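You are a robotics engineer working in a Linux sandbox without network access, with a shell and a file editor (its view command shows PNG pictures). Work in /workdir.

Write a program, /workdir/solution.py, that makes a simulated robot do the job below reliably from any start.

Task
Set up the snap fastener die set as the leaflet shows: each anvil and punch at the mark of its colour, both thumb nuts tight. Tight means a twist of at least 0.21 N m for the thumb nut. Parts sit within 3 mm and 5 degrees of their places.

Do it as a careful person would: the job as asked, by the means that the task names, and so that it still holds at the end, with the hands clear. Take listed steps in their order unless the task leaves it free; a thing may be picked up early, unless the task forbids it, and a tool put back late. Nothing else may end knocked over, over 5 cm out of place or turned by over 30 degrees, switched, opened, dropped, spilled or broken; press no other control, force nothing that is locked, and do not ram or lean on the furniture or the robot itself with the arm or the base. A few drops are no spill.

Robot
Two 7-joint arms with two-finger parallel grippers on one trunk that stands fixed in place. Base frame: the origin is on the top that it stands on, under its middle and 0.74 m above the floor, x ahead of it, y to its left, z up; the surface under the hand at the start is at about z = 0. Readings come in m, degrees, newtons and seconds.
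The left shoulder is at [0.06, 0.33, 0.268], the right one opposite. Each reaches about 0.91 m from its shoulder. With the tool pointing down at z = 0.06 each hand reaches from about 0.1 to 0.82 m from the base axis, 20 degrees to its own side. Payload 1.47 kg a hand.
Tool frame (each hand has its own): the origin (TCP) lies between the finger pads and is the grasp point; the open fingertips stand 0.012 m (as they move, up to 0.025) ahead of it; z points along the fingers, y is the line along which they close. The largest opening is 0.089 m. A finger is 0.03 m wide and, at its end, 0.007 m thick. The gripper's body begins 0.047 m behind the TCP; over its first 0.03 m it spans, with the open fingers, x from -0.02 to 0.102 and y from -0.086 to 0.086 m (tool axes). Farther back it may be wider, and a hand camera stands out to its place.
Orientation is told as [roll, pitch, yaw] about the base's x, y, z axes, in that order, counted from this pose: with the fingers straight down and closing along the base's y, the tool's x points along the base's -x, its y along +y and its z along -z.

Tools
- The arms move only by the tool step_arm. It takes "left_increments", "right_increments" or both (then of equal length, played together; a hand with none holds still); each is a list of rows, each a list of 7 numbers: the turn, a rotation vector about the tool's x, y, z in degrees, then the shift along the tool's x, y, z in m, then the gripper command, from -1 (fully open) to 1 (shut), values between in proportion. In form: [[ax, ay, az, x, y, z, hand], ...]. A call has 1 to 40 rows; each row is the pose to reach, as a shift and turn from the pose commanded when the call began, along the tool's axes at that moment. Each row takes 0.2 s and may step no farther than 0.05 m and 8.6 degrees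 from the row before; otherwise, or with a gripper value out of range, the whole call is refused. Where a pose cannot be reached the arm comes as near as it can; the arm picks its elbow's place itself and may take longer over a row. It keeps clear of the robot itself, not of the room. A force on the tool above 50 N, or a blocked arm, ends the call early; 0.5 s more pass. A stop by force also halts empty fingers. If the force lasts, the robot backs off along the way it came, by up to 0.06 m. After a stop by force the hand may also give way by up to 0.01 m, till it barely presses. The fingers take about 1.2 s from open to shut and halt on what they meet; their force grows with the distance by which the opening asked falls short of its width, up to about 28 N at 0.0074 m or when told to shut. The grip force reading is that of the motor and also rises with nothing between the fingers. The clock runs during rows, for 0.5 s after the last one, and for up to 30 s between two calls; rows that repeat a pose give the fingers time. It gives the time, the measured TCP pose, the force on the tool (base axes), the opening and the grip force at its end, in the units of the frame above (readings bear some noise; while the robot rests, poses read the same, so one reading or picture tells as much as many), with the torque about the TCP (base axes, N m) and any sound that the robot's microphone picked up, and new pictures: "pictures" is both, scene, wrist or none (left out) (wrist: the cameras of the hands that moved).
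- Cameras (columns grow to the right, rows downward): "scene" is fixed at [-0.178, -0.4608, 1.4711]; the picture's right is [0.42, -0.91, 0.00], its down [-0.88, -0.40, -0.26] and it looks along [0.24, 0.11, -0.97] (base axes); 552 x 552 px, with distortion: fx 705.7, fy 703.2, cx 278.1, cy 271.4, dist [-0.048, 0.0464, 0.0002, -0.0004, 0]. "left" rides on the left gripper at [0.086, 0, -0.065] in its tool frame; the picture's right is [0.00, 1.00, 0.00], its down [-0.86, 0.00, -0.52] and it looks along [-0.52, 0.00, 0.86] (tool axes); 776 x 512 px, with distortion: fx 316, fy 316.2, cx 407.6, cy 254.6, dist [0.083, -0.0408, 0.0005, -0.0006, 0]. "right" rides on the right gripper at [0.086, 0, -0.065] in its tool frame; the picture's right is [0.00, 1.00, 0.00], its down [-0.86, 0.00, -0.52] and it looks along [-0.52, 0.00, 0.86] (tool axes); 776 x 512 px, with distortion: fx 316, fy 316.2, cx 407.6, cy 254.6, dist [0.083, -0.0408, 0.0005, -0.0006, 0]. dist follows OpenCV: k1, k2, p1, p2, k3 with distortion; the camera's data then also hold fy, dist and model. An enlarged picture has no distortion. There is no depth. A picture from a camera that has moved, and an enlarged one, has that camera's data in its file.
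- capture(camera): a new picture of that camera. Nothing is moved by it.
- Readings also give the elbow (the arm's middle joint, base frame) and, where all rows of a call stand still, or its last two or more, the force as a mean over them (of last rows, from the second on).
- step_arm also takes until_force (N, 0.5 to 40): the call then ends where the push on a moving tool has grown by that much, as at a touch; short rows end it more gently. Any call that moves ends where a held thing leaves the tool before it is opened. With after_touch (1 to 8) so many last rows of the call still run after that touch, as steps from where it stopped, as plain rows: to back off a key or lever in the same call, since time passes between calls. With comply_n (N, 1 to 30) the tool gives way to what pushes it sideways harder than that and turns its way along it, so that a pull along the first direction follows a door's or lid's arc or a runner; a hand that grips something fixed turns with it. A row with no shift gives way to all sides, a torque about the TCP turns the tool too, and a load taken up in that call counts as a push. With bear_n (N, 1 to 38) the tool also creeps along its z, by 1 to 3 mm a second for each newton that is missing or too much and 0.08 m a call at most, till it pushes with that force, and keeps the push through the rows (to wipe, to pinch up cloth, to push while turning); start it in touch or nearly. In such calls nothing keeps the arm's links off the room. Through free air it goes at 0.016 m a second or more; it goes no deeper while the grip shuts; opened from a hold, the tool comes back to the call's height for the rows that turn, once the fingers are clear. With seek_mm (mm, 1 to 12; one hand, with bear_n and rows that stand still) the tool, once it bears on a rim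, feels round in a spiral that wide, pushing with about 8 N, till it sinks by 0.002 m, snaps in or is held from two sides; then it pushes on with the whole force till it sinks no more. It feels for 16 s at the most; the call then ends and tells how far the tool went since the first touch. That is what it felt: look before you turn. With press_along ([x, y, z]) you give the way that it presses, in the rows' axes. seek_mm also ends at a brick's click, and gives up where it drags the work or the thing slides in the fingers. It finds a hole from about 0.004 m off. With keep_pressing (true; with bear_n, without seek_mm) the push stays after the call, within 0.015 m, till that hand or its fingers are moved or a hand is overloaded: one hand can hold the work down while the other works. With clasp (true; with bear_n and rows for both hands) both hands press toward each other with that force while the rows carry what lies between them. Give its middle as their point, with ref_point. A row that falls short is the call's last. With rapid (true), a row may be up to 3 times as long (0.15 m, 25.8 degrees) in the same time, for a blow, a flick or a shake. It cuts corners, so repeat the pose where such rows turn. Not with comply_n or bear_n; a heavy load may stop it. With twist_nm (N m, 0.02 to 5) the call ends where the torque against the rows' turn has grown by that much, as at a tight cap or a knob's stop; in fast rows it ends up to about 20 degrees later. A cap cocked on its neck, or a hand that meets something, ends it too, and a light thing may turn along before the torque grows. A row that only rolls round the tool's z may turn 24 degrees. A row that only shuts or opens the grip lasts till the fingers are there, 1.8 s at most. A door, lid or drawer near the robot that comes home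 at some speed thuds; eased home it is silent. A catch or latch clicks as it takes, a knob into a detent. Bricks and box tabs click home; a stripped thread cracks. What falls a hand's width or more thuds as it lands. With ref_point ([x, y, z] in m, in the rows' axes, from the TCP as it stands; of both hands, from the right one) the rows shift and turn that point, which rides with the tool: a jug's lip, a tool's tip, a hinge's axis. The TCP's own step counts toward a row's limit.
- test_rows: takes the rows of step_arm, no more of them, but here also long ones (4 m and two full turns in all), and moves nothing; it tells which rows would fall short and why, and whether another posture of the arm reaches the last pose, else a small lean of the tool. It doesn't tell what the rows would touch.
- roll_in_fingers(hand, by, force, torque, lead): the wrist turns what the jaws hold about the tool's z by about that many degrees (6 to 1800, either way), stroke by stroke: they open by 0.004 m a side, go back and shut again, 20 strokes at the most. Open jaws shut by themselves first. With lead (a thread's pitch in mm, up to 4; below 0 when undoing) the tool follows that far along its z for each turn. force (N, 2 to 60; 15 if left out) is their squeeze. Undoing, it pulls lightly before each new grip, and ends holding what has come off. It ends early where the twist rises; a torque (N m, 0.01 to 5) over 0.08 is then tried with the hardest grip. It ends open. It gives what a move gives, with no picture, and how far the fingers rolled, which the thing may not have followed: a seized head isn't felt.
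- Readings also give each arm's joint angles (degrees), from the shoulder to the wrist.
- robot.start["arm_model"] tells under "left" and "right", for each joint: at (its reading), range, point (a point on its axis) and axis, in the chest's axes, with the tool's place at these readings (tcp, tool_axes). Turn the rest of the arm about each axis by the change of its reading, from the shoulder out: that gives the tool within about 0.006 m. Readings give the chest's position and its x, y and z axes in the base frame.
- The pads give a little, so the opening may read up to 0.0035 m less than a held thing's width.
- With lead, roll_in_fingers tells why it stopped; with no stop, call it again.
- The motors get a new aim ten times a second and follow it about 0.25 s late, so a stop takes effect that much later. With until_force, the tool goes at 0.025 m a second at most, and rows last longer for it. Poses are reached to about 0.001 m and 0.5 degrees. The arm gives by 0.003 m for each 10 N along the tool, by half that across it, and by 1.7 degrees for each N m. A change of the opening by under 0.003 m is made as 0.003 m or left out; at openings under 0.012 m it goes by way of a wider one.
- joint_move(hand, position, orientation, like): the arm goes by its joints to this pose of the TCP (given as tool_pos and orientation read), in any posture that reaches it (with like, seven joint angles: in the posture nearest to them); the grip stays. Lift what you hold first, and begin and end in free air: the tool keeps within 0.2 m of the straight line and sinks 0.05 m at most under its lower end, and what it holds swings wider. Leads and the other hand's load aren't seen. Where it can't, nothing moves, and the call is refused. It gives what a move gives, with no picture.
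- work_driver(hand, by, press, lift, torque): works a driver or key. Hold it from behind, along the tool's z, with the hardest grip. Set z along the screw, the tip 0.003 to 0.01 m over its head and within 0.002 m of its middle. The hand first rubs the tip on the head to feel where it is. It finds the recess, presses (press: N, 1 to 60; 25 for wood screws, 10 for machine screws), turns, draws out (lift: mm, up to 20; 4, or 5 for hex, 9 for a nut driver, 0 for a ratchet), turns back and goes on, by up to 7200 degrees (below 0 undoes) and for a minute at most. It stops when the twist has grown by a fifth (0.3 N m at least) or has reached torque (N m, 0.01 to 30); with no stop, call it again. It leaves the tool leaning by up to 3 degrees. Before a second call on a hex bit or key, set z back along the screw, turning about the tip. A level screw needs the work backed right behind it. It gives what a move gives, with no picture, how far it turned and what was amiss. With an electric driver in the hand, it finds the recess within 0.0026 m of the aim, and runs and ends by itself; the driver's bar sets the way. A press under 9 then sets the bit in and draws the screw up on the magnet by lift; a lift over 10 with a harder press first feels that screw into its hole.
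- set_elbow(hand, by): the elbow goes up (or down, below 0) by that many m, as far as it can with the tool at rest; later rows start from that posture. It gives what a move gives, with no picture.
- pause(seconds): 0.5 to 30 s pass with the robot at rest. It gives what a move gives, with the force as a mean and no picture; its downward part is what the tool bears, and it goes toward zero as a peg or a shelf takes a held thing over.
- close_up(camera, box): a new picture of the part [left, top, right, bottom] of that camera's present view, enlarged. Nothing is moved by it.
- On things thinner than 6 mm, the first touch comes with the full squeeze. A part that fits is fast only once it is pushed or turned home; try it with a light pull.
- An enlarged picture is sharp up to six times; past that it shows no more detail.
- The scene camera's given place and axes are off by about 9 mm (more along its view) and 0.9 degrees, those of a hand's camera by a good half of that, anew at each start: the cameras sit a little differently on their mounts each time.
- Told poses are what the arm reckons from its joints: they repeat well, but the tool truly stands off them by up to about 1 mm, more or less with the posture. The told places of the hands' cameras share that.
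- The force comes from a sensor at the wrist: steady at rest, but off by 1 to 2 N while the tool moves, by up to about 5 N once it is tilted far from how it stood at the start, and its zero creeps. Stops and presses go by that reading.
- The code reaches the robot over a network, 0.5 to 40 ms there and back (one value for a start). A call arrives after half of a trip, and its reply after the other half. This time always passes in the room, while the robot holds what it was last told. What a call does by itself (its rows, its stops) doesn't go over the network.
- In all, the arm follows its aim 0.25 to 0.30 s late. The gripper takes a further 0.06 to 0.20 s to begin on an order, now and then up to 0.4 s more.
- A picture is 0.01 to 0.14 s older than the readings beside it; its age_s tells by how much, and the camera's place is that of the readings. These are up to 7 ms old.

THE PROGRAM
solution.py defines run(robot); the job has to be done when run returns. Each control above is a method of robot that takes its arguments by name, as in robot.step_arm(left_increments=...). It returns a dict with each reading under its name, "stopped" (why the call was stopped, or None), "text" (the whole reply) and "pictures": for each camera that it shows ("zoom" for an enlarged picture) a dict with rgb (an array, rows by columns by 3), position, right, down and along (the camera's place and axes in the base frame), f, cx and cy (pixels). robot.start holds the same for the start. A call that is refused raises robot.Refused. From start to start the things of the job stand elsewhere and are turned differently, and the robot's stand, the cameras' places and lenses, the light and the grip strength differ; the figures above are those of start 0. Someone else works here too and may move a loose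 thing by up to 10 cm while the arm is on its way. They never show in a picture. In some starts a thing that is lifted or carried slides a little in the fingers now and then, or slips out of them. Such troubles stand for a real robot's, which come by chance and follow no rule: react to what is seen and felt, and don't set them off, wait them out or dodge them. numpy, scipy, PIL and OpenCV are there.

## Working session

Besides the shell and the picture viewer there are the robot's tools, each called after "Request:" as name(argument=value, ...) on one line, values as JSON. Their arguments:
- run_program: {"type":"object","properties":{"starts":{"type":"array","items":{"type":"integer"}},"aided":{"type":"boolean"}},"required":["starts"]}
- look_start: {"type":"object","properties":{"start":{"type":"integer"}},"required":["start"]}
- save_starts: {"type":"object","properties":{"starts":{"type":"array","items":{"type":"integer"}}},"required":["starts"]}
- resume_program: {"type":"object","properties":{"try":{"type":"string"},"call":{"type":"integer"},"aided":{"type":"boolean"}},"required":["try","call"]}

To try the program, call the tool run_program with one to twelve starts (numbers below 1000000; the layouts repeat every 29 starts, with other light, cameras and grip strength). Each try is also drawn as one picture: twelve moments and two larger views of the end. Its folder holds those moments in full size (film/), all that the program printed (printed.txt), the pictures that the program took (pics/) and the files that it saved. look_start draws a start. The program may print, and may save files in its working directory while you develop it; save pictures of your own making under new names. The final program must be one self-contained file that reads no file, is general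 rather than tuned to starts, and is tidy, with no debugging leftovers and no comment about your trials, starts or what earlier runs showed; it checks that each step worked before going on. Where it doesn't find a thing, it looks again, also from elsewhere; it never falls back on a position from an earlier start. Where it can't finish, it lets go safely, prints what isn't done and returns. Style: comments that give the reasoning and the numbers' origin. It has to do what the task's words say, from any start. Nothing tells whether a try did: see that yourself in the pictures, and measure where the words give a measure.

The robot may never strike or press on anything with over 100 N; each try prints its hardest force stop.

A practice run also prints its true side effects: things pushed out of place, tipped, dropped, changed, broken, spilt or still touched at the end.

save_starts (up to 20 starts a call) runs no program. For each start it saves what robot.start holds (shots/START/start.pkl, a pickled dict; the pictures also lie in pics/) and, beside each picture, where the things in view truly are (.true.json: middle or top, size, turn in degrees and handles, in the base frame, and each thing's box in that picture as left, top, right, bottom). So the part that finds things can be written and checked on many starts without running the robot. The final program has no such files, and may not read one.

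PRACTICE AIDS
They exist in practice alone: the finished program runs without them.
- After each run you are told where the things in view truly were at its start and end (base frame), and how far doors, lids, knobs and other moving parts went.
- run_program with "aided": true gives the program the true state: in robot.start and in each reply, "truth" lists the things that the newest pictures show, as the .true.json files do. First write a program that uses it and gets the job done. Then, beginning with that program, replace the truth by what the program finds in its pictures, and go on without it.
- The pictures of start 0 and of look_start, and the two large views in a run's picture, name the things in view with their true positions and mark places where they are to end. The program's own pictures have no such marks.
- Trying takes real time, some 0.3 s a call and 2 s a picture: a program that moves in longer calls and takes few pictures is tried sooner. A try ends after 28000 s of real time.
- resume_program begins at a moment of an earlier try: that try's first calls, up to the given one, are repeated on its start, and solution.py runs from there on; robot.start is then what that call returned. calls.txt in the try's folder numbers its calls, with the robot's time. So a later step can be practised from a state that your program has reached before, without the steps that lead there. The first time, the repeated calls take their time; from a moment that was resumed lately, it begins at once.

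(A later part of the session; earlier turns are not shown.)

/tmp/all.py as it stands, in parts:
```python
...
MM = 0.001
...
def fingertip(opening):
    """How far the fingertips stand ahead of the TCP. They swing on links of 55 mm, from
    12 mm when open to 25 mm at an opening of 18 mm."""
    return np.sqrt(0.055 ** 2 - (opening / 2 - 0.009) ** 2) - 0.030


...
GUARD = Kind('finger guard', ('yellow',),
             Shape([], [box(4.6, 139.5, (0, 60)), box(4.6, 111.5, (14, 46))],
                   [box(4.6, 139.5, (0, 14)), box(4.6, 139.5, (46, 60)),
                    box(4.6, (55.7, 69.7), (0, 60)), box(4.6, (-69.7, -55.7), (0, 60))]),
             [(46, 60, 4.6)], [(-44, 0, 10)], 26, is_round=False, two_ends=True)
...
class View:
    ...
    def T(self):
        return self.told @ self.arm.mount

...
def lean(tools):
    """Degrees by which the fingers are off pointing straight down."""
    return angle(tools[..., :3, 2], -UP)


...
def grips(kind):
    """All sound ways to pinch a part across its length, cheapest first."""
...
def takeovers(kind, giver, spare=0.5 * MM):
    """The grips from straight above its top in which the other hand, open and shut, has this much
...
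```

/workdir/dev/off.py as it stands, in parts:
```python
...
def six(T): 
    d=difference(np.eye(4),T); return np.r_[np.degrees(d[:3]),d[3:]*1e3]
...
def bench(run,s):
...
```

```bash
cd /workdir && cat src/j_work.py src/k_job.py
```

```text
# ---------------------------------------------------------------------------------------------
# Handling: take up, pass on, set aside, seat.
# ---------------------------------------------------------------------------------------------

TOUCH, LIGHT_TOUCH = 6, 4       # N; a moving tool's force reading is off by up to 2 N
LIFT = 0.07                     # clears a punch of its rack, and the guard of its holder
TWIST = 0.32                    # N m; half as much again as "tight", for the sensor's sake
# Offsets across and along the shoe at which a bar is tried. The steps are less than the guard's
# play in its slots, which is 1.5 mm across and 2.5 mm along.
OFFSETS = np.array([(0, 0), (0, 1.8), (0, -1.8), (0.8, 0), (-0.8, 0), (0, 3.6), (0, -3.6), (0, 0)]) * MM


def held_grip(arm):
    return Grip(0, inv(arm.grasp), arm.width, lean(inv(arm.grasp)))


class Handler(Bench):
    def courses(self, arm, ways):
        """Of these ways, those that the arm can follow to their end, cheapest first, as (whole
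        cost, way, posture to begin in). A way is (cost, tool poses one after another, anything)."""
        by_start = {way[1][0].tobytes(): way for way in ways[::-1]}
        for cost, T, q in arm.options([way[1][0] for way in ways], [way[0] for way in ways])[:40]:
            way, postures = by_start[T.tobytes()], [q]
            for stop in way[1][1:]:
                if postures[-1] is not None:
                    postures.append(arm.chain.follow(postures[-1], stop))
            if (postures[-1] is not None and arm.chain.slack(np.array(postures)).min() > 5
                    and arm.link_room(postures).min() > 5 * MM):
                yield cost, way, q

    def reach(self, arm, ways):
        """Go to the start of the best way. Returns that way, or None if there is none."""
        for _, way, q in itertools.islice(self.courses(arm, ways), 0, 18, 3):
            with contextlib.suppress(NoWay):
                arm.travel(way[1][0], q)
                return way
        return None

    def approach(self, part, offers, variety):
        """Bring the better placed hand before a grip. offers(arm) gives lists of (cost, grip,
        gap, anything). With variety, chance has a say, so that what has failed is not simply
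        tried again. Returns the arm and the offer."""
        known, plans = self.obstacles(part), []
        for arm in self.arms:
            for batch in itertools.islice(offers(arm), 15):
                ways = []
                for offer in batch:
                    cost, grip, gap, _ = offer
                    tool = part.T @ grip.tool
                    hidden = np.any([body.hides(part.points, carry(back(tool), CAMERA)) for body in known], 0)
                    if hand_gap(back(tool)[None], grip.width + 2 * gap, known)[0] > 5 * MM:
                        ways.append((cost + 80 * hidden.mean() + self.chance.uniform(0, variety),
                                     [back(tool), tool, shift(z=LIFT) @ tool], offer))
                with arm.other.supposed(*arm.other.parked):
                    course = next(self.courses(arm, ways), None)
                if course:
                    cost, (_, _, (_, grip, _, _)), _ = course
                    plans.append((cost + self.chance.uniform(0, variety), arm, grip.width, ways))
                    break
        for _, arm, width, ways in sorted(plans, key=lambda plan: plan[0]):
            self.use(arm).set_opening(width + 2 * GAPS[0])
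            if way := self.reach(arm, ways):
                log('pick', part, arm.name, way[2][3], 'cost', round(way[0]), 'slant', way[2][1].slant, 'width', round(way[2][1].width / MM), 'gap', way[2][2], 'lean', round(float(lean(way[1][1]))), [(round(p[0]), p[1].name) for p in plans])  # DEV
                return arm, way[2]
        raise NoGrip('there is no way to grip it')

    def grasp(self, arm, part, grip, gap, sigma=(1, 1, 1.5, 2, 2, 0.6)):
        """From a little way back: look at the part once more, go in, and shut the fingers."""
        arm.set_opening(grip.width + 2 * gap)
        before, known = part.T, self.obstacles(part)
        score = refit(part, [arm.picture(part.points)], known, sigma)
        moved = part.middle - carry(before, part.kind.middle)
        log('  hover', part, 'score', round(float(score), 2), true_off(part, part.T), 'moved', moved / MM, 'turned', np.degrees(difference(before, part.T)[:3]))  # DEV
        if score < 0.45 or norm(moved) > 5 * MM:
            part.T = before
            raise Trouble('it is not where it was')
        tool = shift(*moved) @ before @ grip.tool if part.kind.is_round else part.T @ grip.tool
        tips = carry(tool, hand_shape(round(grip.width / MM)).skin)[:, 2].min()
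        tool = shift(z=max(TIP_ROOM - tips, 0)) @ tool
        arm.slide(back(tool, 0.045))
        arm.slide(tool, until_force=TOUCH)
        if norm(arm.T[:3, 3] - tool[:3, 3]) > 2.5 * MM:
            raise Trouble('the fingers did not get all the way to it')
        arm.set_opening(0)
        arm.width = grip.width
        if not arm.holds():
            raise Trouble('the fingers missed it')
        arm.held, arm.grasp, arm.rest = part, inv(grip.tool), part.T

    def pick(self, part, seat, variety):
        """Take a part up from where it lies, for this seat or, with none, to set it aside.
        Returns the arm and what is to follow."""
        try:
            arm, (_, grip, gap, route) = self.approach(
                part, lambda arm: pickings(arm, part, seat, self.obstacles(part)), variety)
        except NoGrip:
            if variety:                     # a second look at it has not helped either
                self.shove(part, variety)
            raise
        self.grasp(arm, part, grip, gap)
        self.carry_on(arm, shift(z=LIFT) @ arm.aim, step=0.015)
        return arm, route

    def shove(self, part, variety):
        """Push a part out of a narrow place, gently enough to stop at anything fixed. Loose parts
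        that wedge it in may be swept along; they are looked for anew afterwards."""
        wedges = [other for other in self.obstacles(part) if other in self.parts and other.seat is None
                  and other.points[:, 2].max() < 0.045 and other.distance(part.points).min() < 0.012]
        groups = [[part]]
        if wedges and min(body.distance(part.points).min() for body in self.obstacles(part, *wedges)) < 0.03:
            groups.append([part, *wedges])
        ways = [(cost + self.chance.uniform(0, variety / 3), [back(start), start, end, back(end)], group)
                for group in groups for cost, start, end in shoves(group, self.obstacles(*group))]
        ways = sorted(ways, key=lambda way: way[0])[:40]
        for arm in self.arms_for(part.middle) if ways else []:
            self.use(arm).set_opening(0)
            if way := self.reach(arm, ways):
                _, (_, start, end, _), group = way
                log('shove', [str(p) for p in group], arm.name, 'cost', round(way[0]), start[:3, 3], end[:3, 3], lean(start))  # DEV
                if not arm.slide(start, until_force=TOUCH):
                    arm.slide(end, until_force=TOUCH)
                    part.T = shift(*(arm.T - start)[:2, 3]) @ part.T
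                    self.parts = [other for other in self.parts if other not in group[1:]]
                arm.slide(back(arm.aim), step=0.02)
                return

    def carry_on(self, arm, T, **options):
        """A straight move with a part in the fingers."""
        arm.slide(T, **options)
        if not arm.holds():
            raise Trouble('it has slipped out')

    def sight_held(self, arm, looker=None, more=np.zeros((0, 3))):
        """See how the part sits in the fingers. Between the pads it can only have slid along
        them, mostly downward, and turned about the line of closing; the other hand's camera,
        though, is off by up to 2 mm in any direction. Returns the picture."""
        part = arm.held
        view = (looker or arm).picture(np.r_[part.points, more])
        known, start = self.obstacles(), part.T
        pinch = arm.T @ shift(z=0.015) @ turn('y', np.degrees(np.arctan2(-arm.T[2, 0], -arm.T[2, 2])))

        def attempt(x, z, degrees, sigma):
            """One camera hardly tells a slide along its line of sight, so the farther a pose
            lies from the expected one, the better it has to fit."""
            part.T = pinch @ shift(x * MM, 0, z * MM) @ turn('y', degrees) @ inv(pinch) @ start
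            score = refit(part, [view], known, (1, 2, 1, 2, 2, 2) if looker else sigma, pinch)
            slide = difference(pinch, part.T @ inv(start) @ pinch)
            return score - 25 * abs(slide[3]) - 12 * abs(slide[5]) - 0.3 * abs(slide[1]), score, part.T

        rating, score, T = first = attempt(0, 0, 0, (0.3, 1, 0.3, 0.3, 0.4, 0.6))
        if rating < 0.68:
            far = max((attempt(*guess, (0.3, 3, 0.3, 1, 0.4, 2.5)) for guess in itertools.product(
                (-4, 0, 4), (-4, 0, 4, 8, 12), range(-24, 25, 8))), key=lambda fit: fit[0])
            _, score, T = far if far[0] > rating + 0.08 else first
            log('  far', round(float(far[1]), 2), six(inv(pinch) @ far[2] @ inv(start) @ pinch))  # DEV
        log('  held', part, 'score', round(float(first[1]), 2), round(float(score), 2), true_off(part, T), 'change', six(inv(pinch) @ T @ inv(start) @ pinch))  # DEV
        part.T = T if score > 0.4 else start
        if score <= 0.4:
            raise NoGrip('it is not to be made out in the fingers')
        arm.grasp = inv(arm.T) @ T
        return view

    def let_go(self, arm, gap=GAPS[1]):
        arm.set_opening(max(arm.width + 2 * gap, 0.013))
        arm.held = None
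        arm.slide(back(arm.aim, 0.02), step=0.01)
        arm.slide(back(arm.aim, 0.035))

    def set_aside(self, arm):
        """Lay the part down as it was taken up, where there is room all round it and where,
        if it may be, both hands can get at it. The guard would fall over, and goes into its holder."""
        part, known = self.use(arm).held, self.obstacles()
        tool = shift(*-carry(arm.rest, part.kind.middle)) @ arm.rest @ inv(arm.grasp)
        tool = shift(z=-carry(tool, arm.skin())[:, 2].min()) @ tool
        places = np.array([shift(x, self.shoe.T[1, 3] + y) for x in np.arange(0.12, 0.44, 0.03)
                           for y in np.arange(-0.48, 0.49, 0.03)])
        tools = np.concatenate([places @ turn('z', yaw) @ tool for yaw in range(0, 360, 45)])
        own = carry(tools @ arm.grasp, part.shape.skin[::len(part.shape.skin) // 40])
        hand = carry(tools, arm.hand().skin[::37])
        room = np.min([np.minimum(body.distance(own).min(1), body.distance(hand).min(1) + 0.02)
                       for body in known], 0)
        costs = (np.where(room > 0.03, 6000 * np.maximum(0.07 - room, 0), np.inf) + arm.chain.strain(tools)
                 + np.minimum(arm.other.chain.strain(tools), 100)
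                 + 200 * norm(tools[:, :3, 3] - arm.T[:3, 3], axis=1))
        ways = [(costs[i], [shift(z=LIFT) @ tools[i], tools[i]], None) for i in np.argsort(costs)[:80:2]
                if costs[i] < np.inf]
        if part.kind is GUARD and self.holder:
            tools = shift(z=HOLDER_FLOOR) @ self.holder.T @ GUARD.twins @ inv(arm.grasp)
            ways += [(-500, [shift(z=LIFT) @ tool, tool], None) for tool in tools[lean(tools) < 45]]
        if not (way := self.reach(arm, ways)):
            raise Trouble('there is no free place for it')
        self.carry_on(arm, shift(z=0.025) @ way[1][1])
        self.carry_on(arm, shift(z=-2 * MM) @ way[1][1], until_force=LIGHT_TOUCH)
        self.let_go(arm, GAPS[0])

    def meetings(self, giver, grip):
        """Poses for the giving hand, best first, in which the other can come to this grip: each
        hand from its own side, and rather from above than from below."""
        found, attitudes = [], itertools.product(range(30, 91, 15), range(-60, 61, 30), range(0, 360, 30))
        for tilt, heading, roll in attitudes:
            tool = turn('zxz', roll, -giver.side * tilt, heading) @ DOWN
            other = tool @ giver.grasp @ grip.tool
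            if lean(other) < 97 and other[1, 2] * giver.side > 0.3:
                steepest = max(lean(other), tilt)
                # A level hand needs more height, for its camera and its wrist.
                heights = (0.13, 0.19) if steepest < 70 else (0.19, 0.26)
                found += [(1.5 * steepest + 0.7 * abs(heading) + 300 * z + 200 * abs(y - 0.3 * giver.T[1, 3]),
                           shift(x, y, z) @ tool)
                          for x, y, z in itertools.product((0.24, 0.34), (-0.12, 0, 0.12), heights)]
        return sorted(found, key=lambda meeting: meeting[0])

    def hand_over(self, giver):
        """Pass the part to the other hand, which takes it from above its top."""
        taker, part, known = giver.other, giver.held, self.obstacles()
        self.sight_held(giver)
        holder = Body(giver.hand(), inv(giver.grasp))
        takers = sorted((grip._replace(cost=grip.cost + 150 * holder.hides(
            part.shape.skin, carry(back(grip.tool), CAMERA)).mean())
            for grip in takeovers(part.kind, held_grip(giver))), key=lambda grip: grip.cost)[:8]
        if not takers:
            raise NoGrip('the other hand cannot get at it')
        taker.set_opening(takers[0].width + 2 * GAPS[0])
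        for batch in batches(self.meetings(giver, takers[0])[:360], 24):
            costs, tools = (np.array(column) for column in zip(*batch))
            clear = giver.hand_room(tools) > 0.03
            for _, T, q in giver.options(tools[clear], costs[clear])[:60:10]:
                with giver.supposed(T, q):
                    ways = [(grip.cost, [back(part.T @ grip.tool), part.T @ grip.tool], grip)
                            for grip in takers
                            if hand_gap(back(part.T @ grip.tool)[None], taker.opening, known)[0] > 0.03]
                    feasible = ways and next(self.courses(taker, ways), None)
                if not feasible or giver.chain.follow(q, back(T)) is None:
                    continue
                with contextlib.suppress(NoWay):
                    giver.travel(T, q)
                    if way := self.reach(taker, ways):
                        self.sight_held(giver, taker)
                        log('handover', part, 'at', T[:3, 3], 'leans', lean(T), lean(way[1][1]), 'cost', way[0])  # DEV
                        self.grasp(taker, part, way[2], GAPS[0], np.full(6, 1.5))
                        self.let_go(giver)
                        taker.rest = np.eye(4)
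                        return self.use(taker)
        raise NoGrip('there is no place where the hands can pass it')

    def lower(self, arm, number, twin, drop):
        """From above the seat: line the part up with it by sight, then lower it by feel till it
        is this far from home. Returns whether it got there."""
        part, kind = arm.held, arm.held.kind

        def goal(height):
            return shift(z=height) @ self.shoe.T @ kind.seats[number] @ twin @ inv(arm.grasp)

        def height():
            return (arm.T - goal(0))[2, 3]

        self.carry_on(arm, goal(kind.entry + 0.02))
        self.carry_on(arm, goal(kind.entry + 6 * MM), until_force=TOUCH)
        # One picture of both the part and the shoe cancels what the arm is off in this posture.
        seat = carry(self.shoe.T, kind.seats[number][:3, 3])
        view = self.sight_held(arm, more=cuboid(seat + kind.entry * UP, (0.03, 0.03, 0.005)))
        T, share = fit_edges(self.shoe, [view], [part, *self.obstacles(self.shoe)],
                             (0, 0, 0.05, 0.7, 0.7, 0.3), pose(seat), (1.5 * MM, 0.8 * MM, 0.5 * MM))
        log('  shoe', round(float(share), 2), six(inv(self.shoe.T) @ T))  # DEV
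        if share > 0.5:
            self.place_shoe(T)
        # A bar that bears with one end would turn in the fingers under the push of a seek, so it
        # is first tried lightly a little to either side.
        for offset in OFFSETS[:1] if kind.is_round else OFFSETS:
            aside = shift(*self.shoe.T[:3, :2] @ offset)
            self.carry_on(arm, aside @ goal(kind.entry + 3 * MM), rest=1)
            self.carry_on(arm, aside @ goal(drop or -MM), until_force=TOUCH if kind.is_round else LIGHT_TOUCH,
                          step=0.004)
            log('  down: height', round(height() / MM, 1), 'drop', round(drop / MM, 1), 'off', (arm.T - goal(0))[:2, 3] / MM, 'force', arm.force, arm.torque)  # DEV
            if height() < 0.6 * kind.entry:
                break
        if height() > drop + 1.5 * MM:          # it bears on a rim
            self.carry_on(arm, arm.aim, rest=2, bear_n=12, seek_mm=4,
                          press_along=(-UP @ arm.aim[:3, :3]).tolist())
            log('  seek: height', round(height() / MM, 1), 'off', (arm.T - goal(0))[:2, 3] / MM, 'force', arm.force, arm.torque)  # DEV
        if height() < max(drop + 2 * MM, 0.4 * kind.entry):
            return True
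        self.carry_on(arm, shift(z=kind.entry + 0.03 - height()) @ arm.aim, step=0.01)
        return False

    def insert(self, arm, number):
        """Put the held part onto its seat and let go of it."""
        part, kind = arm.held, arm.held.kind
        for variety in (0, 60, 120):
            seat, planned = self.shoe.T @ kind.seats[number], arm.grasp
            ways = [(cost + self.chance.uniform(0, variety),
                     [shift(z=kind.entry + 0.03) @ tool, tool, back(shift(z=drop) @ tool, 0.055)], drop)
                    for cost, tool, drop in settings(arm, kind, held_grip(arm), seat, self.obstacles())[:30]]
            if not (way := ways and self.reach(arm, ways)):
                break
            log('insert', part, arm.name, 'cost', round(way[0]), 'drop', round(way[2] / MM, 1), 'lean', round(float(lean(way[1][1]))))  # DEV
            self.sight_held(arm)
            # If it has slid in the fingers, the hand's room at the seat has to be checked anew.
            slid = norm(carry(arm.grasp, part.shape.skin) - carry(planned, part.shape.skin), axis=1).max()
            if slid < 4 * MM and self.lower(arm, number, inv(seat) @ way[1][1] @ planned, way[2]):
                self.let_go(arm)
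                return
        raise NoGrip('it cannot be seated from this grip')

    def confirm(self, arm, part, place):
        """Whether the part that this hand has just let go is seen at this place on the shoe. The
        hand sees a bar end on, which would not show that it is cocked, so that takes more views."""
        part.T = self.shoe.T @ place
        views = ([arm.picture(part.points)] if part.kind.is_round
                 else self.look_closely(part.middle, part.points))
        part.T = seat = self.shoe.T @ place
        score = refit(part, views, self.obstacles(part), (1, 1, 1, 1, 1, 1.5))
        log('  seated', part, round(float(score), 2), six(inv(seat) @ part.T), part.sits_at(seat))  # DEV
        return score > 0.55 and part.sits_at(seat)

    def tighten(self, nut, variety):
        """Run a nut down its stud, with the tool upright on its axis, till the twist is reached."""
        grip = next(grip for grip in grips(NUT) if grip.slant == 0 and abs(grip.tool[1, 3]) < MM)
        offers = [(0, grip._replace(tool=twin @ grip.tool), GAPS[0], None) for twin in NUT.spins]
        arm, (_, grip, gap, _) = self.approach(nut, lambda arm: [offers], variety)
        self.grasp(arm, nut, grip, gap, (0, 0, 0, 1, 1, 1.5))
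        # The studs are M8, of 1.25 mm pitch, so the way down is 5.6 turns. That takes several
        # calls, since one may end before its five turns without having met a stop.
        for _ in range(8):
            stopped = arm.call('roll_in_fingers', hand=arm.name, by=1800, force=15, torque=TWIST,
                               lead=1.25)['stopped']
            arm.aim = arm.T
            log('  roll', stopped, (nut.T - self.shoe.T @ NUT.seats[nut.seat])[:3, 3] / MM)  # DEV
            if stopped:
                break
        self.let_go(arm, gap)
        home = shift(z=-THREAD) @ NUT.seats[nut.seat]
        if not self.confirm(arm, nut, home):
            nut.T = shift(z=THREAD / 2) @ self.shoe.T @ home
            raise Trouble('it has not gone down to the plate')
        nut.T = self.shoe.T @ home
        if 'torque asked' not in (stopped or ''):
            raise Trouble('it has not come tight')

    def withdraw(self, arm):
        """Get a hand back into free air after something has gone wrong."""
        if arm.held and (not arm.holds() or arm.held.seat is not None):
            arm.held = None
        if not arm.held and arm.command > 0.99 and arm.opening > MM:
            arm.set_opening(max(arm.opening + 2 * GAPS[1], 0.013))
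        for _ in range(4):
            if arm.hand_room(arm.T[None])[0] > 0.02:
                break
            arm.slide(shift(z=0.03) @ arm.aim if arm.held else back(arm.aim, 0.03), until_force=20)

    def free_hands(self):
        """Draw the hands back, an empty one first, and put down what they hold."""
        for _ in range(4):
            with contextlib.suppress(Trouble):
                for arm in sorted(self.arms, key=lambda arm: bool(arm.held and arm.holds())):
                    self.withdraw(arm)
                    if arm.held:
                        self.set_aside(arm)
                return
        raise Stuck('the hands cannot be freed')


# ---------------------------------------------------------------------------------------------
# The job, in the leaflet's order.
# ---------------------------------------------------------------------------------------------

class Fitter(Handler):
    def __init__(self, robot):
        super().__init__(robot)
        self.tight = set()          # the numbers of the nuts that have reached their twist
        self.failures = []          # the places where a part's handling has begun and gone wrong

    def colour_for(self, kind, number):
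        return self.marks[number] if len(kind.colours) > 1 else kind.colours[0]

    def seated(self, kind, number):
        return next((part for part in self.parts if part.kind is kind and part.seat == number), None)

    def due(self):
        """The seats that are not done, as (kind, number)."""
        return [(kind, number) for kind in STEPS for number in range(len(kind.seats))
                if not self.seated(kind, number) or kind is NUT and number not in self.tight]

    def note_seated(self):
        """Count each part as seated that has been seen at a seat which is due for it."""
        for (kind, number), part in itertools.product(self.due(), self.parts):
            seat = self.shoe.T @ kind.seats[number]
            if (part.kind is kind and part.seat is None and part.colour == self.colour_for(kind, number)
                    and part.sits_at(seat)):
                part.T, part.seat = seat, number

    def inspect(self):
        """Look the set over. Only what lies loose on top of it can have been knocked off."""
        exposed = [part for part in self.parts
                   if part.seat is not None and part.kind in (SPRING, PUNCH, GUARD)]
        if exposed:
            points = np.vstack([part.points for part in exposed])
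            with contextlib.suppress(Trouble):
                self.forget_gone(exposed, self.look_closely(points.mean(0), points))

    def setbacks(self, part):
        return sum(norm(part.middle - place) < 0.01 for place in self.failures)

    def choose(self, kind, number):
        """The part to take for this seat. If none is known, the table is searched for one."""
        colour = self.colour_for(kind, number)
        for scatter in (0, 0.05, 0.08, 0.1):
            if parts := [part for part in self.parts
                         if part.kind is kind and part.colour == colour and part.seat is None]:
                return min(parts, key=lambda part: (self.setbacks(part), norm((part.T - self.shoe.T)[:3, 3])))
            self.review(self.survey_places(scatter))
        raise Stuck(f'the {colour} {kind.name} is nowhere to be seen')

    def hindrances(self, part):
        """The loose parts that are set aside before this one is taken: what has fallen onto the
        shoe and, once the part has proved hard to get at, what leaves no room for a finger."""
        loose = [other for other in self.parts if other.seat is None and other is not part]
        over_shoe = Body(Shape([box(120, 260, (0, 100))]), self.shoe.T)
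        beside = [other for other in loose if other.kind is not GUARD and self.setbacks(other) < 2
                  and other.distance(part.points).min() < 0.02 * min(self.setbacks(part), 2)]
        return ([other for other in loose if over_shoe.distance(other.middle) < 0]
                + sorted(beside, key=lambda other: other.distance(part.points).min()))

    def install(self, kind, number):
        """One attempt to get a part onto this seat, or to clear the way for that."""
        part, seat = self.choose(kind, number), self.shoe.T @ kind.seats[number]
        strays = self.hindrances(part)
        part, start = (strays or [part])[0], (strays or [part])[0].middle
        try:
            arm, route = self.pick(part, None if strays else seat, 100 * self.setbacks(part))
            if route == 'aside':
                self.set_aside(arm)
            else:
                arm = self.hand_over(arm) if route == 'handover' else arm
                self.insert(arm, number)
                if self.confirm(arm, part, kind.seats[number]):
                    return
        except Trouble as trouble:
            print(f'The {part}: {trouble}.')
            log('TROUBLE', part, trouble, traceback.format_exc().split('\n')[-5].strip())  # DEV
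            checkpoint(self, 'trouble')  # DEV
            self.failures.append(start)
            self.free_hands()
            self.inspect()
        # It is where it was let go, or somewhere on its way down to the seat, or it has fallen.
        above = norm((part.T - seat)[:2, 3]) < 0.02 and not strays
        guesses = [part.T] + [shift(z=z) @ seat for z in np.arange(0, kind.entry, 8 * MM) if above]
        known = self.obstacles(part)
        self.find_again(part, [T for T in guesses if restless(Body(part.shape, T), known) < 0.3])

    def assemble(self):
        attempts = collections.Counter()
        while due := self.due():
            # Within a step the order is free, and one part may be in the way of another.
            kind, number = min((seat for seat in due if seat[0] is due[0][0]), key=attempts.__getitem__)
            attempts[kind, number] += 1
            if attempts[kind, number] > 12:
                raise Stuck(f'the {kind.name} will not go to its place')
            checkpoint(self, f'{kind.name} {number}')  # DEV
            if nut := self.seated(kind, number):
                try:
                    self.tighten(nut, 100 * (attempts[kind, number] - 1))
                    self.tight.add(number)
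                except Trouble as trouble:
                    print(f'The {nut}: {trouble}.')
                    log('TROUBLE', nut, trouble)  # DEV
                    self.free_hands()
            else:
                self.install(kind, number)
                self.note_seated()
            if not self.due():
                self.inspect()

    def stand_clear(self):
        with contextlib.suppress(Stuck):
            self.free_hands()
        for arm in self.arms:
            with contextlib.suppress(Trouble):
                if arm.held:        # with no free place to be reached, it is set down where it is
                    arm.slide(shift(z=-arm.T[2, 3]) @ arm.aim, until_force=LIGHT_TOUCH)
                    self.let_go(arm)
                self.park(arm)
```

```bash
cd /workdir && cat src/*.py | grep -v '# DEV$' > solution.py && python3 -m py_compile solution.py && python3 dev/unused.py solution.py; awk 'length>110' solution.py | wc -l; grep -n 'DEV' src/*.py | head -40; cat dev/t35.py
```

```text
unused def run
unused def __str__
undefined set()
0
src/d_arm.py:42:        self.force, self.torque = get('ft_force'), get('wrist_torque')  # DEV
src/d_arm.py:68:            log('   refused', control, self.name, refusal, self.q, arguments.get('like') and np.array(arguments['like']), self.T[:3, 3], arguments.get('position'))  # DEV
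src/d_arm.py:70:        log_call(self, control, arguments, reply)  # DEV
src/d_arm.py:219:            log_posture(self, q)  # DEV
src/d_arm.py:242:            keep(self.whole, 'whole')  # DEV
src/d_arm.py:250:        keep(View(reply['pictures']['zoom'], self), 'zoom', truth=reply.get('truth'))  # DEV
src/g_find.py:82:    log('   best fit', colour, round(float(score), 2), len(tried), T is not None and six(T))  # DEV
src/g_find.py:196:    log('   identify', colour, [(p.kind.name, round(float(s), 2), round(float(angle(p.T[:3, 2], UP)))) for s, p in rated[:6]])  # DEV
src/h_bench.py:88:                log(arm.name, 'shoe', shoe[:3, 3], 'misfit', misfits.max(), self.marks)  # DEV
src/h_bench.py:207:        log('examine', colour, places[0], nearer, part)  # DEV
src/h_bench.py:237:                log('  gone', part)  # DEV
src/j_work.py:65:                log('pick', part, arm.name, way[2][3], 'cost', round(way[0]), 'slant', way[2][1].slant, 'width', round(way[2][1].width / MM), 'gap', way[2][2], 'lean', round(float(lean(way[1][1]))), [(round(p[0]), p[1].name) for p in plans])  # DEV
src/j_work.py:75:        log('  hover', part, 'score', round(float(score), 2), true_off(part, part.T), 'moved', moved / MM, 'turned', np.degrees(difference(before, part.T)[:3]))  # DEV
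src/j_work.py:121:                log('shove', [str(p) for p in group], arm.name, 'cost', round(way[0]), start[:3, 3], end[:3, 3], lean(start))  # DEV
src/j_work.py:157:            log('  far', round(float(far[1]), 2), six(inv(pinch) @ far[2] @ inv(start) @ pinch))  # DEV
src/j_work.py:158:        log('  held', part, 'score', round(float(first[1]), 2), round(float(score), 2), true_off(part, T), 'change', six(inv(pinch) @ T @ inv(start) @ pinch))  # DEV
src/j_work.py:240:                        log('handover', part, 'at', T[:3, 3], 'leans', lean(T), lean(way[1][1]), 'cost', way[0])  # DEV
src/j_work.py:265:        log('  shoe', round(float(share), 2), six(inv(self.shoe.T) @ T))  # DEV
src/j_work.py:275:            log('  down: height', round(height() / MM, 1), 'drop', round(drop / MM, 1), 'off', (arm.T - goal(0))[:2, 3] / MM, 'force', arm.force, arm.torque)  # DEV
src/j_work.py:281:            log('  seek: height', round(height() / MM, 1), 'off', (arm.T - goal(0))[:2, 3] / MM, 'force', arm.force, arm.torque)  # DEV
src/j_work.py:297:            log('insert', part, arm.name, 'cost', round(way[0]), 'drop', round(way[2] / MM, 1), 'lean', round(float(lean(way[1][1]))))  # DEV
src/j_work.py:314:        log('  seated', part, round(float(score), 2), six(inv(seat) @ part.T), part.sits_at(seat))  # DEV
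src/j_work.py:329:            log('  roll', stopped, (nut.T - self.shoe.T @ NUT.seats[nut.seat])[:3, 3] / MM)  # DEV
src/k_job.py:80:            log('TROUBLE', part, trouble, traceback.format_exc().split('\n')[-5].strip())  # DEV
src/k_job.py:81:            checkpoint(self, 'trouble')  # DEV
src/k_job.py:99:            checkpoint(self, f'{kind.name} {number}')  # DEV
src/k_job.py:106:                    log('TROUBLE', nut, trouble)  # DEV
from off import *
import sys
def plan(b,p,seat):
    known=b.obstacles(p); out=[]
    for arm in b.arms:
        t=time.time()
        for k,batch in enumerate(itertools.islice(pickings(arm,p,seat,known),15)):
            ways=[(c,[back(p.T@g.tool),p.T@g.tool,shift(z=LIFT)@p.T@g.tool],(c,g,gap,r)) for c,g,gap,r in batch if hand_gap(back(p.T@g.tool)[None],g.width+2*gap,known)[0]>5*MM]
            with arm.other.supposed(*arm.other.parked): co=next(b.courses(arm,ways),None)
            if co: c,g,gap,r=co[1][2]; out.append((arm.name,k,round(co[0]),round(c),g.slant,round(g.width*1e3),round(float(lean(p.T@g.tool))),r,round(time.time()-t,1))); break
        else: out.append((arm.name,None,round(time.time()-t,1)))
    return out
if __name__=='__main__':
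  b=bench(sys.argv[1],int(sys.argv[2]))
  for p in b.parts:
    if p.seat is None: print(p,p.middle,round(float(angle(p.T[:3,2],UP))),plan(b,p,b.shoe.T@p.kind.seats[0]))
```

```bash
cd /workdir && cat src/b_models.py; ls runs/027_start14 | grep ck | sort -V | tail -15; cat dev/off.py
```

```text
@functools.lru_cache(64)
def hand_shape(opening_mm, camera=True):
    """The gripper in its tool frame, measured in pictures from the other hand."""
    h, tip = opening_mm / 2, fingertip(opening_mm * MM) / MM
    solids = [box(52, 103, (-80, -46)), box(72, 100, (-155, -80)), box((-58, -30), 40, (-118, -78))]
    for s in (-1, 1):
        solids += [box(32, (s * h, s * (h + 6.5)), (tip - 40, tip)),
                   box(17, (s * (h + 6), s * (h + 13)), (tip - 44, tip - 10)),
                   box(28, (s * (h + 1), s * (h + 14)), (tip - 70, tip - 40)),
                   box(14, (s * (h + 13), s * (h + 24)), (tip - 70, tip - 47)),
                   box(14, (s * (h + 24), s * min(h + 51, 86)), (tip - 88, tip - 58))]
    if camera:
        solids += [box((30, 72), 12, (-126, -88)), box((68, 108), 28, (-99, -68))]
    return Shape(solids)


def fingertip(opening):
    """How far the fingertips stand ahead of the TCP. They swing on links of 55 mm, from
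    12 mm when open to 25 mm at an opening of 18 mm."""
    return np.sqrt(0.055 ** 2 - (opening / 2 - 0.009) ** 2) - 0.030


# The robot's stand: its foot with the plate on it, and the pole that leans backward from there.
STAND = Body(Shape([rod(110, (0, 90)), box((-130, 70), 80, (80, 115)),
                    box((-300, 0), (-150, 150), (400, 900)), box((-150, 25), 110, (100, 400))]),
             pose())

# The die set. All sizes were measured by fitting edges to calibrated close-ups. The shoe's frame
# lies in the middle of its top face, with x away from the marks and y along the row of holes.
STATIONS = (-45, 0, 45)         # y of the three holes, marks and bushes
PILLARS = (-100, 100)
DIE_COLOURS = ('red', 'green', 'blue')
SHOE_HEIGHT = 20 * MM
SHOE = Shape(
    [box(109.8, 249.7, (-19.8, 0))]
    + [solid for s in (-1, 1) for solid in (
        rod(12, (0, 51.5), 0, s * 100), rod(8, (51.5, 67.4), 0, s * 100),       # pillar and stud
        rod(4.9, (0, 20), 35.5, s * 54.6),                                      # fence pin
        box((-50.9, -47.1), (s * 62.2, s * 71), (0, 35.7)),                     # slotted post
        box((-41, -37.2), (s * 62.2, s * 71), (0, 35.7)),
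        box((-50.9, -37.2), (s * 71, s * 76.3), (0, 35.7)),
        box((-47.1, -41), (s * 62.2, s * 71), (0, 10)),                         # the slot's floor
        box(23.5, (s * 124.85, s * 146.5), (-19.8, -15)))],                     # ear
    [line for y in STATIONS for line in (ring(9.9, 0, 0, y), box((-31, -17), (y - 15, y + 15), 0))])
MARKS = np.array([(-24, y, 0) for y in STATIONS]) * MM

# What else stands on the table: the wooden racks, and the wooden holder of the guard.
RACKS = [Shape([box(34, 149.5, (0, height))], [ring(bore, height, 0, y) for y in (-50, 0, 50)])
         for height, bore in ((18, 9.6), (40, 11))]
HOLDER, HOLDER_FLOOR = Shape([box((s * 3, s * 18), 99, (0, 20)) for s in (-1, 1)]), 5 * MM

# The leaflet leans back by 28 degrees. Its box covers the prop behind it, and in front the 8 mm
# by which a fit may take the printed frame for the sheet's edge. The wall begins behind the prop.
LEAFLET, LEAFLET_LEAN = Shape([box((-8, 60), 440, (0, 305))]), turn('y', 28)
WALL = Shape([box((190, 400), 3000, (0, 1500))])
# Till the table has been surveyed, anything may be as high as a standing punch, and the far
# side of the table as high as the leaflet.
UNSEEN = Body(Shape([box((0, 800), 2000, (0, 85)), box((520, 800), 2000, (0, 280)),
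                     box((650, 800), 2000, (0, 900))]), pose())


class Kind:
    """A sort of part. Its frame lies at the end that goes in first, with z up when it is seated.

    zones: where it can be gripped across its x, as (z from, z to, width) in mm; the first of
        them is the coloured body of a round part.
    seats: the places of its frame on the shoe, in mm.
    entry: how far above its seat it first meets the shoe or a part on it, in mm."""

    def __init__(self, name, colours, shape, zones, seats, entry, is_round=True, two_ends=False):
        self.name, self.colours, self.shape, self.is_round = name, colours, shape, is_round
        self.zones, self.entry = np.array(zones) * MM, entry * MM
        self.seats = [shift(*np.array(seat) * MM) for seat in seats]
        self.middle = self.zones[0, :2].mean() * UP
        self.flip = shift(z=shape.low[2] + shape.high[2]) @ turn('x', 180) if two_ends else None
        # The poses in its own frame in which it is the same thing again.
        self.spins = np.array([turn('z', a) for a in range(0, 360, 15 if is_round else 180)])
        self.twins = np.r_[self.spins, self.flip @ self.spins] if two_ends else self.spins


ANVIL = Kind('anvil', DIE_COLOURS,
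             Shape([rod(21.95, (12, 26)), rod(9.6, (1.2, 12))], [ring(7, 0)]),
             [(12, 26, 22), (1, 12, 9.6)], [(0, y, -12) for y in STATIONS], 12)
FENCE = Kind('cloth fence', ('white',),
             Shape([box(16, 136, (0, 15.8))], [ring(7, z, 0, y) for y in (-55, 55) for z in (0, 15.8)]),
             [(0, 16, 16)], [(35.5, 0, 0)], 20, is_round=False, two_ends=True)
SPACER = Kind('pillar spacer', ('black',),
              Shape([rod(21.95, (0.2, 39.8))], [ring(12.8, 0), ring(12.8, 40)]),
              [(0, 40, 22)], [(0, y, 0) for y in PILLARS], 67.5, two_ends=True)
PLATE = Kind('guide plate', ('white',),
             Shape([box(36, 232, (0, 14))] + [rod(14.7, (14, 19), 0, y) for y in STATIONS],
                   [ring(11.6, 19, 0, y) for y in STATIONS]
                   + [ring(13, z, 0, y) for y in PILLARS for z in (0, 14)]),
             [(0, 14, 36)], [(0, 0, 40)], 27.5, is_round=False)
NUT = Kind('thumb nut', ('yellow',),
           Shape([rod(29.5, (6, 17)), rod(19.5, (0, 6))], [ring(8.6, 0), ring(8.6, 17)]),
           [(6, 17, 29.5), (0, 6, 19.5)], [(0, y, 61) for y in PILLARS], 6.5)
THREAD = 7 * MM                 # from where a nut first rests on its stud down to the plate
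SPRING = Kind('urethane spring', ('orange',),
              Shape([rod(24.9, (0, 20))], [ring(15.9, 0), ring(15.9, 20)]),
              [(0, 20, 25)], [(0, y, 54) for y in STATIONS], 5, two_ends=True)
PUNCH = Kind('punch', DIE_COLOURS,
             Shape([rod(24.8, (50, 65.2)), rod(9.6, (1.2, 50))], [ring(6.6, 0)], [rod(12, (65.2, 67.7))]),
             [(50, 65, 25), (2, 50, 9.6)], [(0, y, 24) for y in STATIONS], 50)
GUARD = Kind('finger guard', ('yellow',),
             Shape([], [box(4.6, 139.5, (0, 60)), box(4.6, 111.5, (14, 46))],
                   [box(4.6, 139.5, (0, 14)), box(4.6, 139.5, (46, 60)),
                    box(4.6, (55.7, 69.7), (0, 60)), box(4.6, (-69.7, -55.7), (0, 60))]),
             [(46, 60, 4.6)], [(-44, 0, 10)], 26, is_round=False, two_ends=True)
STEPS = (ANVIL, FENCE, SPACER, PLATE, NUT, SPRING, PUNCH, GUARD)        # the leaflet's order


class Part(Body):
    def __init__(self, kind, colour, T):
        super().__init__(kind.shape, T)
        self.kind, self.colour = kind, colour
        self.seat = None                    # the number of its seat, once it sits there

    @property
    def middle(self):
        return carry(self.T, self.kind.middle)

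    @property
    def points(self):
        return carry(self.T, self.shape.skin[::3])

    def sits_at(self, seat):
        """Whether it is at this pose, by the task's 3 mm and 5 degrees less the error of a fit."""
        poses, centre = seat @ self.kind.twins, [(self.shape.low + self.shape.high) / 2]
        off = norm(carry(poses, centre)[:, 0] - carry(self.T, centre), axis=-1)
        askew = np.max([angle(poses[:, :3, axis], self.T[:3, axis])
                        for axis in ([2] if self.kind.is_round else [1, 2])], 0)
        return bool(np.any((off < 2.6 * MM) & (askew < 4)))

    def __str__(self):
        return f'{self.colour} {self.kind.name}'
ck802.pkl
ck813.pkl
ck822.pkl
ck834.pkl
ck847.pkl
ck850.pkl
ck860.pkl
ck866.pkl
ck877.pkl
ck889.pkl
ck893.pkl
ck903.pkl
ck908.pkl
ck920.pkl
ck932.pkl
import pickle,glob,json,os,time,types,sys
from util import *
_src=''.join(open('/workdir/src/'+f).read() for f in sorted(os.listdir('/workdir/src')) if f.endswith('.py'))
open('/tmp/all.py','w').write(_src)
def log(*a): print(*a)
exec(compile(_src,'/tmp/all.py','exec'))
np.set_printoptions(suppress=True,precision=2,linewidth=200)
def load(run,mounts=False):
    run=run if run.startswith('/') else '/workdir/runs/'+run
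    meta=[]
    with open(run+'/views.pkl','rb') as fh:
        while fh.peek(1): meta+=pickle.load(fh)
    arms={h:types.SimpleNamespace(name=h,mount=np.eye(4)) for h in('left','right')}
    files=[f for f in sorted(glob.glob(run+'/pics/*.png'),key=lambda f:int(os.path.basename(f).split('_')[0])) if not os.path.basename(f).startswith('000')]
    out=[];k=0
    for m in meta:
        while k<len(files):
            rgb=cv2.imread(files[k])[...,::-1]; k+=1
            if int(rgb.astype(np.int64).sum())==m['sum']: break
        else: print('missing picture',m['n']); break
        v=View.__new__(View); v.arm=arms[m['hand']]; v.rgb=np.ascontiguousarray(rgb); v.size=np.array(rgb.shape[1::-1])
        for a in('told','focus','centre','lens','tool','tag'): setattr(v,a,m[a])
        v.hands=[Body(hand_shape(round(m['opening']*1e3)-4*m.get('held',0),False),m['tool']),Body(hand_shape(round(m['other_opening']*1e3)-4*m.get('other_held',0)),m['other'])]
        v.links=[Balls(*b) for b in m.get('links',[])]
        if m.get('white') is not None: v.arm.white=m['white']
        v.meta=m; v.file=files[k-1]; out.append(v)
        if mounts: arms[m['hand']].mount=m['mount']
    return out,arms
def draw(view,bodies,im=None,col=(255,255,0),gamma=0.7,others=(),pitch=None):
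    if im is None: im=(255*(view.rgb/255.)**gamma).astype(np.uint8)
    for b in bodies:
        P,_=b.shape.outline(carry(inv(b.T),view.eye),pitch or 5/view.scale(b.T[:3,3])); P=carry(b.T,P)
        P=P[view.shows(P,list(bodies)+list(others))]
        for u in view.project(P): cv2.circle(im,tuple(int(x) for x in np.round(u*8)),6,col,-1,cv2.LINE_AA,3)
    return im
def flip(im): return np.ascontiguousarray(im[::-1,::-1])
def rect(view,T,ur,vr,res=0.0001,step=5):
    p=dict(position=view.eye,right=view.T[:3,0],down=view.T[:3,1],along=view.T[:3,2],f=view.focus[0],fy=view.focus[1],cx=view.centre[0],cy=view.centre[1],dist=view.lens,rgb=view.rgb)
    return plane(p,T[:3,3],T[:3,0],T[:3,1],ur,vr,res,step)
def six(T): 
    d=difference(np.eye(4),T); return np.r_[np.degrees(d[:3]),d[3:]*1e3]
def load_cal(run):
    views,arms=load(run); d,out=pickle.load(open('/workdir/dev/cal.pkl','rb')); S,m=out[run]
    for h in arms: arms[h].mount=m[h]
    return views,S
def gam(im,g=0.7): return (255*(im/255.)**g).astype(np.uint8)

def load2(run):
    views,arms=load(run); out=pickle.load(open('/workdir/runs/'+run+'/cal.pkl','rb'))
    for h in arms: arms[h].mount=out[h][1]
    return views,out['left'][0]
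def load3(run):
    views,arms=load(run,True); return views
def world(run):
    w=pickle.load(open('/workdir/runs/'+run+'/world.pkl','rb'))
    K={k.name:k for k in STEPS}
    parts=[Part(K[n],c,T) for n,c,T in w['parts']]
    sh=[STAND.shape,SHOE,LEAFLET,WALL,RACKS[1],RACKS[0],HOLDER]
    return [Body(s,T) for s,T in zip(sh,w['fixtures'])],parts,w
def tint(v,c): 
    im=gam(v.rgb); m=v.masks[c]>0; im[m]=im[m]//2+np.array([0,100,100],np.uint8); return im
_SH=dict(STAND=STAND.shape,UNSEEN=UNSEEN.shape,SHOE=SHOE,LEAFLET=LEAFLET,WALL=WALL,R0=RACKS[0],R1=RACKS[1],HOLDER=HOLDER)
def bodies_of(s):
    K={k.name:k for k in STEPS}; P=[]
    for n,c,T,seat in s['parts']: P.append(Part(K[n],c,T)); P[-1].seat=seat
    return [Body(_SH[k],T) for k,T in s['fixtures']],P
def pic(V,i,after=True):
    """picture i with the model as it was at the next picture (after its fit) or before"""
    F,P=bodies_of(V[min(i+1,len(V)-1) if after else i].meta['state'])
    return label(flip(draw(V[i],F[1:2]+F[4:]+P)),i)
class FakeRobot:
    class Refused(Exception): pass
    def __init__(s,run): s.start=pickle.load(open(f'/workdir/runs/{run}/start.pkl','rb'))
def bench(run,s):
    if isinstance(s,int): s=pickle.load(open(f'/workdir/runs/{run}/ck{s}.pkl','rb'))
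    b=Fitter(FakeRobot(run)); b.fixtures,b.parts=bodies_of(s); b.marks=s['marks']; b.shoe=b.fixtures[1]
    for a,d in zip(b.arms,s['arms']):
        for k in ('mount','shoe','white','command','aim','width','grasp','rest','T','q','opening','parked'):
            if k in d: setattr(a,k,d[k])
        a.held=None if d['held'] is None else b.parts[d['held']]
    return b
```

```bash
cd /workdir && tail -60 runs/027_start14/log.txt | cut -c1-220
```

```text
[1527s c766 #166]    best fit yellow 0.7 774 [  4.48  92.01  -3.32 175.81 282.55  -0.27]
[1548s c771 #168]    best fit yellow 0.89 1 [  3.55  88.92  -3.9  175.47 282.5    1.84]
[1548s c771 #168] == checkpoint 771 finger guard 0
[1548s c771 #168] TROUBLE yellow finger guard there is no way to grip it ^^^^^^^^^^^^^^^^^^^^^^^^^^^^^^^^^^^^^^^^^^^^^^^^^^^^^^^^^^^^^^^^^^^^^^^^^^^
[1548s c771 #168] == checkpoint 771 trouble
[1566s c782 #172]    best fit yellow 0.89 1 [  3.6   88.8   -3.87 175.65 282.61   2.23]
[1566s c782 #172] == checkpoint 782 finger guard 0
[1582s c788 #172] shove ['yellow finger guard'] right cost 104 [0.25 0.21 0.03] [0.23 0.23 0.03] 0.0
[1585s c791 #172] TROUBLE yellow finger guard there is no way to grip it ^^^^^^^^^^^^^^^^^^^^^^^^^^^^^^^^^^^^^^^^^^^^^^^^^^^^^^^^^^^^^^^^^^^^^^^^^^^
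[1585s c791 #172] == checkpoint 791 trouble
[1601s c802 #176]    best fit yellow 0.86 1 [  5.8   88.9   -6.09 165.36 304.94   1.69]
[1601s c802 #176] == checkpoint 802 finger guard 0
[1601s c802 #176] TROUBLE yellow finger guard there is no way to grip it ^^^^^^^^^^^^^^^^^^^^^^^^^^^^^^^^^^^^^^^^^^^^^^^^^^^^^^^^^^^^^^^^^^^^^^^^^^^
[1601s c802 #176] == checkpoint 802 trouble
[1620s c813 #180]    best fit yellow 0.81 1 [  5.65  88.87  -6.18 165.41 304.98   2.07]
[1620s c813 #180] == checkpoint 813 finger guard 0
[1635s c819 #180] shove ['yellow finger guard'] right cost 117 [0.25 0.33 0.03] [0.23 0.32 0.03] 0.0
[1639s c822 #180] TROUBLE yellow finger guard there is no way to grip it ^^^^^^^^^^^^^^^^^^^^^^^^^^^^^^^^^^^^^^^^^^^^^^^^^^^^^^^^^^^^^^^^^^^^^^^^^^^
[1639s c822 #180] == checkpoint 822 trouble
[1656s c834 #184]    best fit yellow 0.85 1 [  1.5   88.99  -1.71 151.85 299.03   1.85]
[1656s c834 #184] == checkpoint 834 finger guard 0
[1657s c834 #184] TROUBLE yellow finger guard there is no way to grip it ^^^^^^^^^^^^^^^^^^^^^^^^^^^^^^^^^^^^^^^^^^^^^^^^^^^^^^^^^^^^^^^^^^^^^^^^^^^
[1657s c834 #184] == checkpoint 834 trouble
[1675s c847 #188]    best fit yellow 0.82 1 [  1.5   88.97  -1.72 151.79 299.44   2.03]
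[1675s c847 #188] == checkpoint 847 finger guard 0
[1686s c850 #188] TROUBLE yellow finger guard there is no way to grip it ^^^^^^^^^^^^^^^^^^^^^^^^^^^^^^^^^^^^^^^^^^^^^^^^^^^^^^^^^^^^^^^^^^^^^^^^^^^
[1686s c850 #188] == checkpoint 850 trouble
[1700s c860 #192]    best fit yellow 0.71 1 [  1.58  89.53  -1.7  151.63 298.98   1.77]
[1700s c860 #192] == checkpoint 860 finger guard 0
[1709s c863 #192] shove ['yellow finger guard'] left cost 143 [0.23 0.38 0.03] [0.22 0.36 0.03] 19.999999999999993
[1712s c866 #192] TROUBLE yellow finger guard there is no way to grip it ^^^^^^^^^^^^^^^^^^^^^^^^^^^^^^^^^^^^^^^^^^^^^^^^^^^^^^^^^^^^^^^^^^^^^^^^^^^
[1712s c866 #192] == checkpoint 866 trouble
[1730s c877 #196]    best fit yellow 0.83 1 [  1.2   88.88  -1.65 144.45 285.38   2.2 ]
[1730s c877 #196] == checkpoint 877 finger guard 0
[1731s c877 #196] TROUBLE yellow finger guard there is no way to grip it ^^^^^^^^^^^^^^^^^^^^^^^^^^^^^^^^^^^^^^^^^^^^^^^^^^^^^^^^^^^^^^^^^^^^^^^^^^^
[1731s c877 #196] == checkpoint 877 trouble
[1750s c889 #200]    best fit yellow 0.79 1 [  1.41  88.98  -1.57 144.25 285.17   2.1 ]
[1750s c889 #200] == checkpoint 889 finger guard 0
[1763s c893 #200] TROUBLE yellow finger guard there is no way to grip it ^^^^^^^^^^^^^^^^^^^^^^^^^^^^^^^^^^^^^^^^^^^^^^^^^^^^^^^^^^^^^^^^^^^^^^^^^^^
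[1763s c893 #200] == checkpoint 893 trouble
[1778s c903 #204]    best fit yellow 0.8 1 [  1.37  89.04  -1.55 144.13 285.27   2.06]
[1778s c903 #204] == checkpoint 903 finger guard 0
[1788s c905 #204] shove ['yellow finger guard'] left cost 130 [0.23 0.23 0.03] [0.21 0.25 0.03] 19.999999999999993
[1791s c908 #204] TROUBLE yellow finger guard there is no way to grip it ^^^^^^^^^^^^^^^^^^^^^^^^^^^^^^^^^^^^^^^^^^^^^^^^^^^^^^^^^^^^^^^^^^^^^^^^^^^
[1791s c908 #204] == checkpoint 908 trouble
[1806s c920 #208]    best fit yellow 0.77 1 [  2.52  89.28  -2.65 136.26 295.47   2.04]
[1806s c920 #208] == checkpoint 920 finger guard 0
[1807s c920 #208] TROUBLE yellow finger guard there is no way to grip it ^^^^^^^^^^^^^^^^^^^^^^^^^^^^^^^^^^^^^^^^^^^^^^^^^^^^^^^^^^^^^^^^^^^^^^^^^^^
[1807s c920 #208] == checkpoint 920 trouble
[1824s c932 #212]    best fit yellow 0.7 1 [  2.52  89.51  -2.6  136.18 295.11   2.09]
[1824s c932 #212] Traceback (most recent call last):
  File "solution.py", line 2270, in run
    b.assemble()
    ~~~~~~~~~~^^
  File "solution.py", line 2153, in assemble
    raise Stuck(f'the {kind.name} will not go to its place')
<run_path>.Stuck: the finger guard will not go to its place

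[1824s c932 #212] == checkpoint 932 failed
[1827s c934 #212] END [('finger guard', 0)]
```

```bash
cd /workdir/dev && cat > t40.py <<'E'
from off import *
b=bench('027_start14',782)
p=[p for p in b.parts if p.seat is None][0]
print(p,p.T)
G=grips(GUARD)
W=[g for g in G if g.width>0.03]
print(len(G),len(W))
for g in W[:12]:
    t=p.T@GUARD.twins@g.tool
    low=t[:,2,3]+fingertip(g.width)*t[:,2,2]-0.016*np.abs(t[:,2,0])
    print(round(g.cost),g.slant,six(g.tool),lean(t).round(),low*1e3)
for g in W[:6]:
    print(len(takeovers(GUARD,g,2*MM)),len(takeovers(GUARD,g)))
E
python3 t40.py
```

```text
yellow finger guard [[ 0.02  0.08  1.    0.18]
 [-0.    1.   -0.08  0.28]
 [-1.   -0.    0.02  0.  ]
 [ 0.    0.    0.    1.  ]]
2107 1018
55 90 [ 69.28  69.28  69.28 -14.83   0.    30.  ] [  1. 179.   1. 179.] [-3.2  8.8 -3.2  8.8]
55 90 [ 73.72  61.86  61.86 -14.61   2.58  30.  ] [ 10. 170.  10. 170.] [-5.89  5.93 -5.82  6.  ]
55 90 [ 64.26  76.58  76.58 -14.61  -2.58  30.  ] [ 10. 170.  10. 170.] [-5.82  6.   -5.89  5.93]
57 90 [ 58.63  83.74  83.74 -13.94  -5.07  30.  ] [ 20. 160.  20. 160.] [-8.25  3.03 -8.3   2.96]
57 90 [ 77.6   54.34  54.34 -13.94   5.07  30.  ] [ 20. 160.  20. 160.] [-8.3   2.96 -8.25  3.03]
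57 90 [ 69.28  69.28  69.28 -13.33   0.    30.  ] [  1. 179.   1. 179.] [-4.7 10.3 -4.7 10.3]
57 90 [ 73.72  61.86  61.86 -13.13   2.32  30.  ] [ 10. 170.  10. 170.] [-7.36  7.4  -7.3   7.48]
57 90 [ 64.26  76.58  76.58 -13.13  -2.32  30.  ] [ 10. 170.  10. 170.] [-7.3   7.48 -7.36  7.4 ]
57 90 [ 77.6   54.34  54.34 -12.53   4.56  30.  ] [ 20. 160.  20. 160.] [-9.71  4.37 -9.66  4.44]
57 90 [ 58.63  83.74  83.74 -12.53  -4.56  30.  ] [ 20. 160.  20. 160.] [-9.66  4.44 -9.71  4.37]
59 90 [ 69.28  69.28  69.28 -14.83 -10.    30.  ] [  1. 179.   1. 179.] [-3.18  8.77 -3.22  8.82]
59 90 [ 69.28  69.28  69.28 -14.83  10.    30.  ] [  1. 179.   1. 179.] [-3.22  8.82 -3.18  8.77]
4 4
2 2
2 2
2 2
2 2
4 4
```

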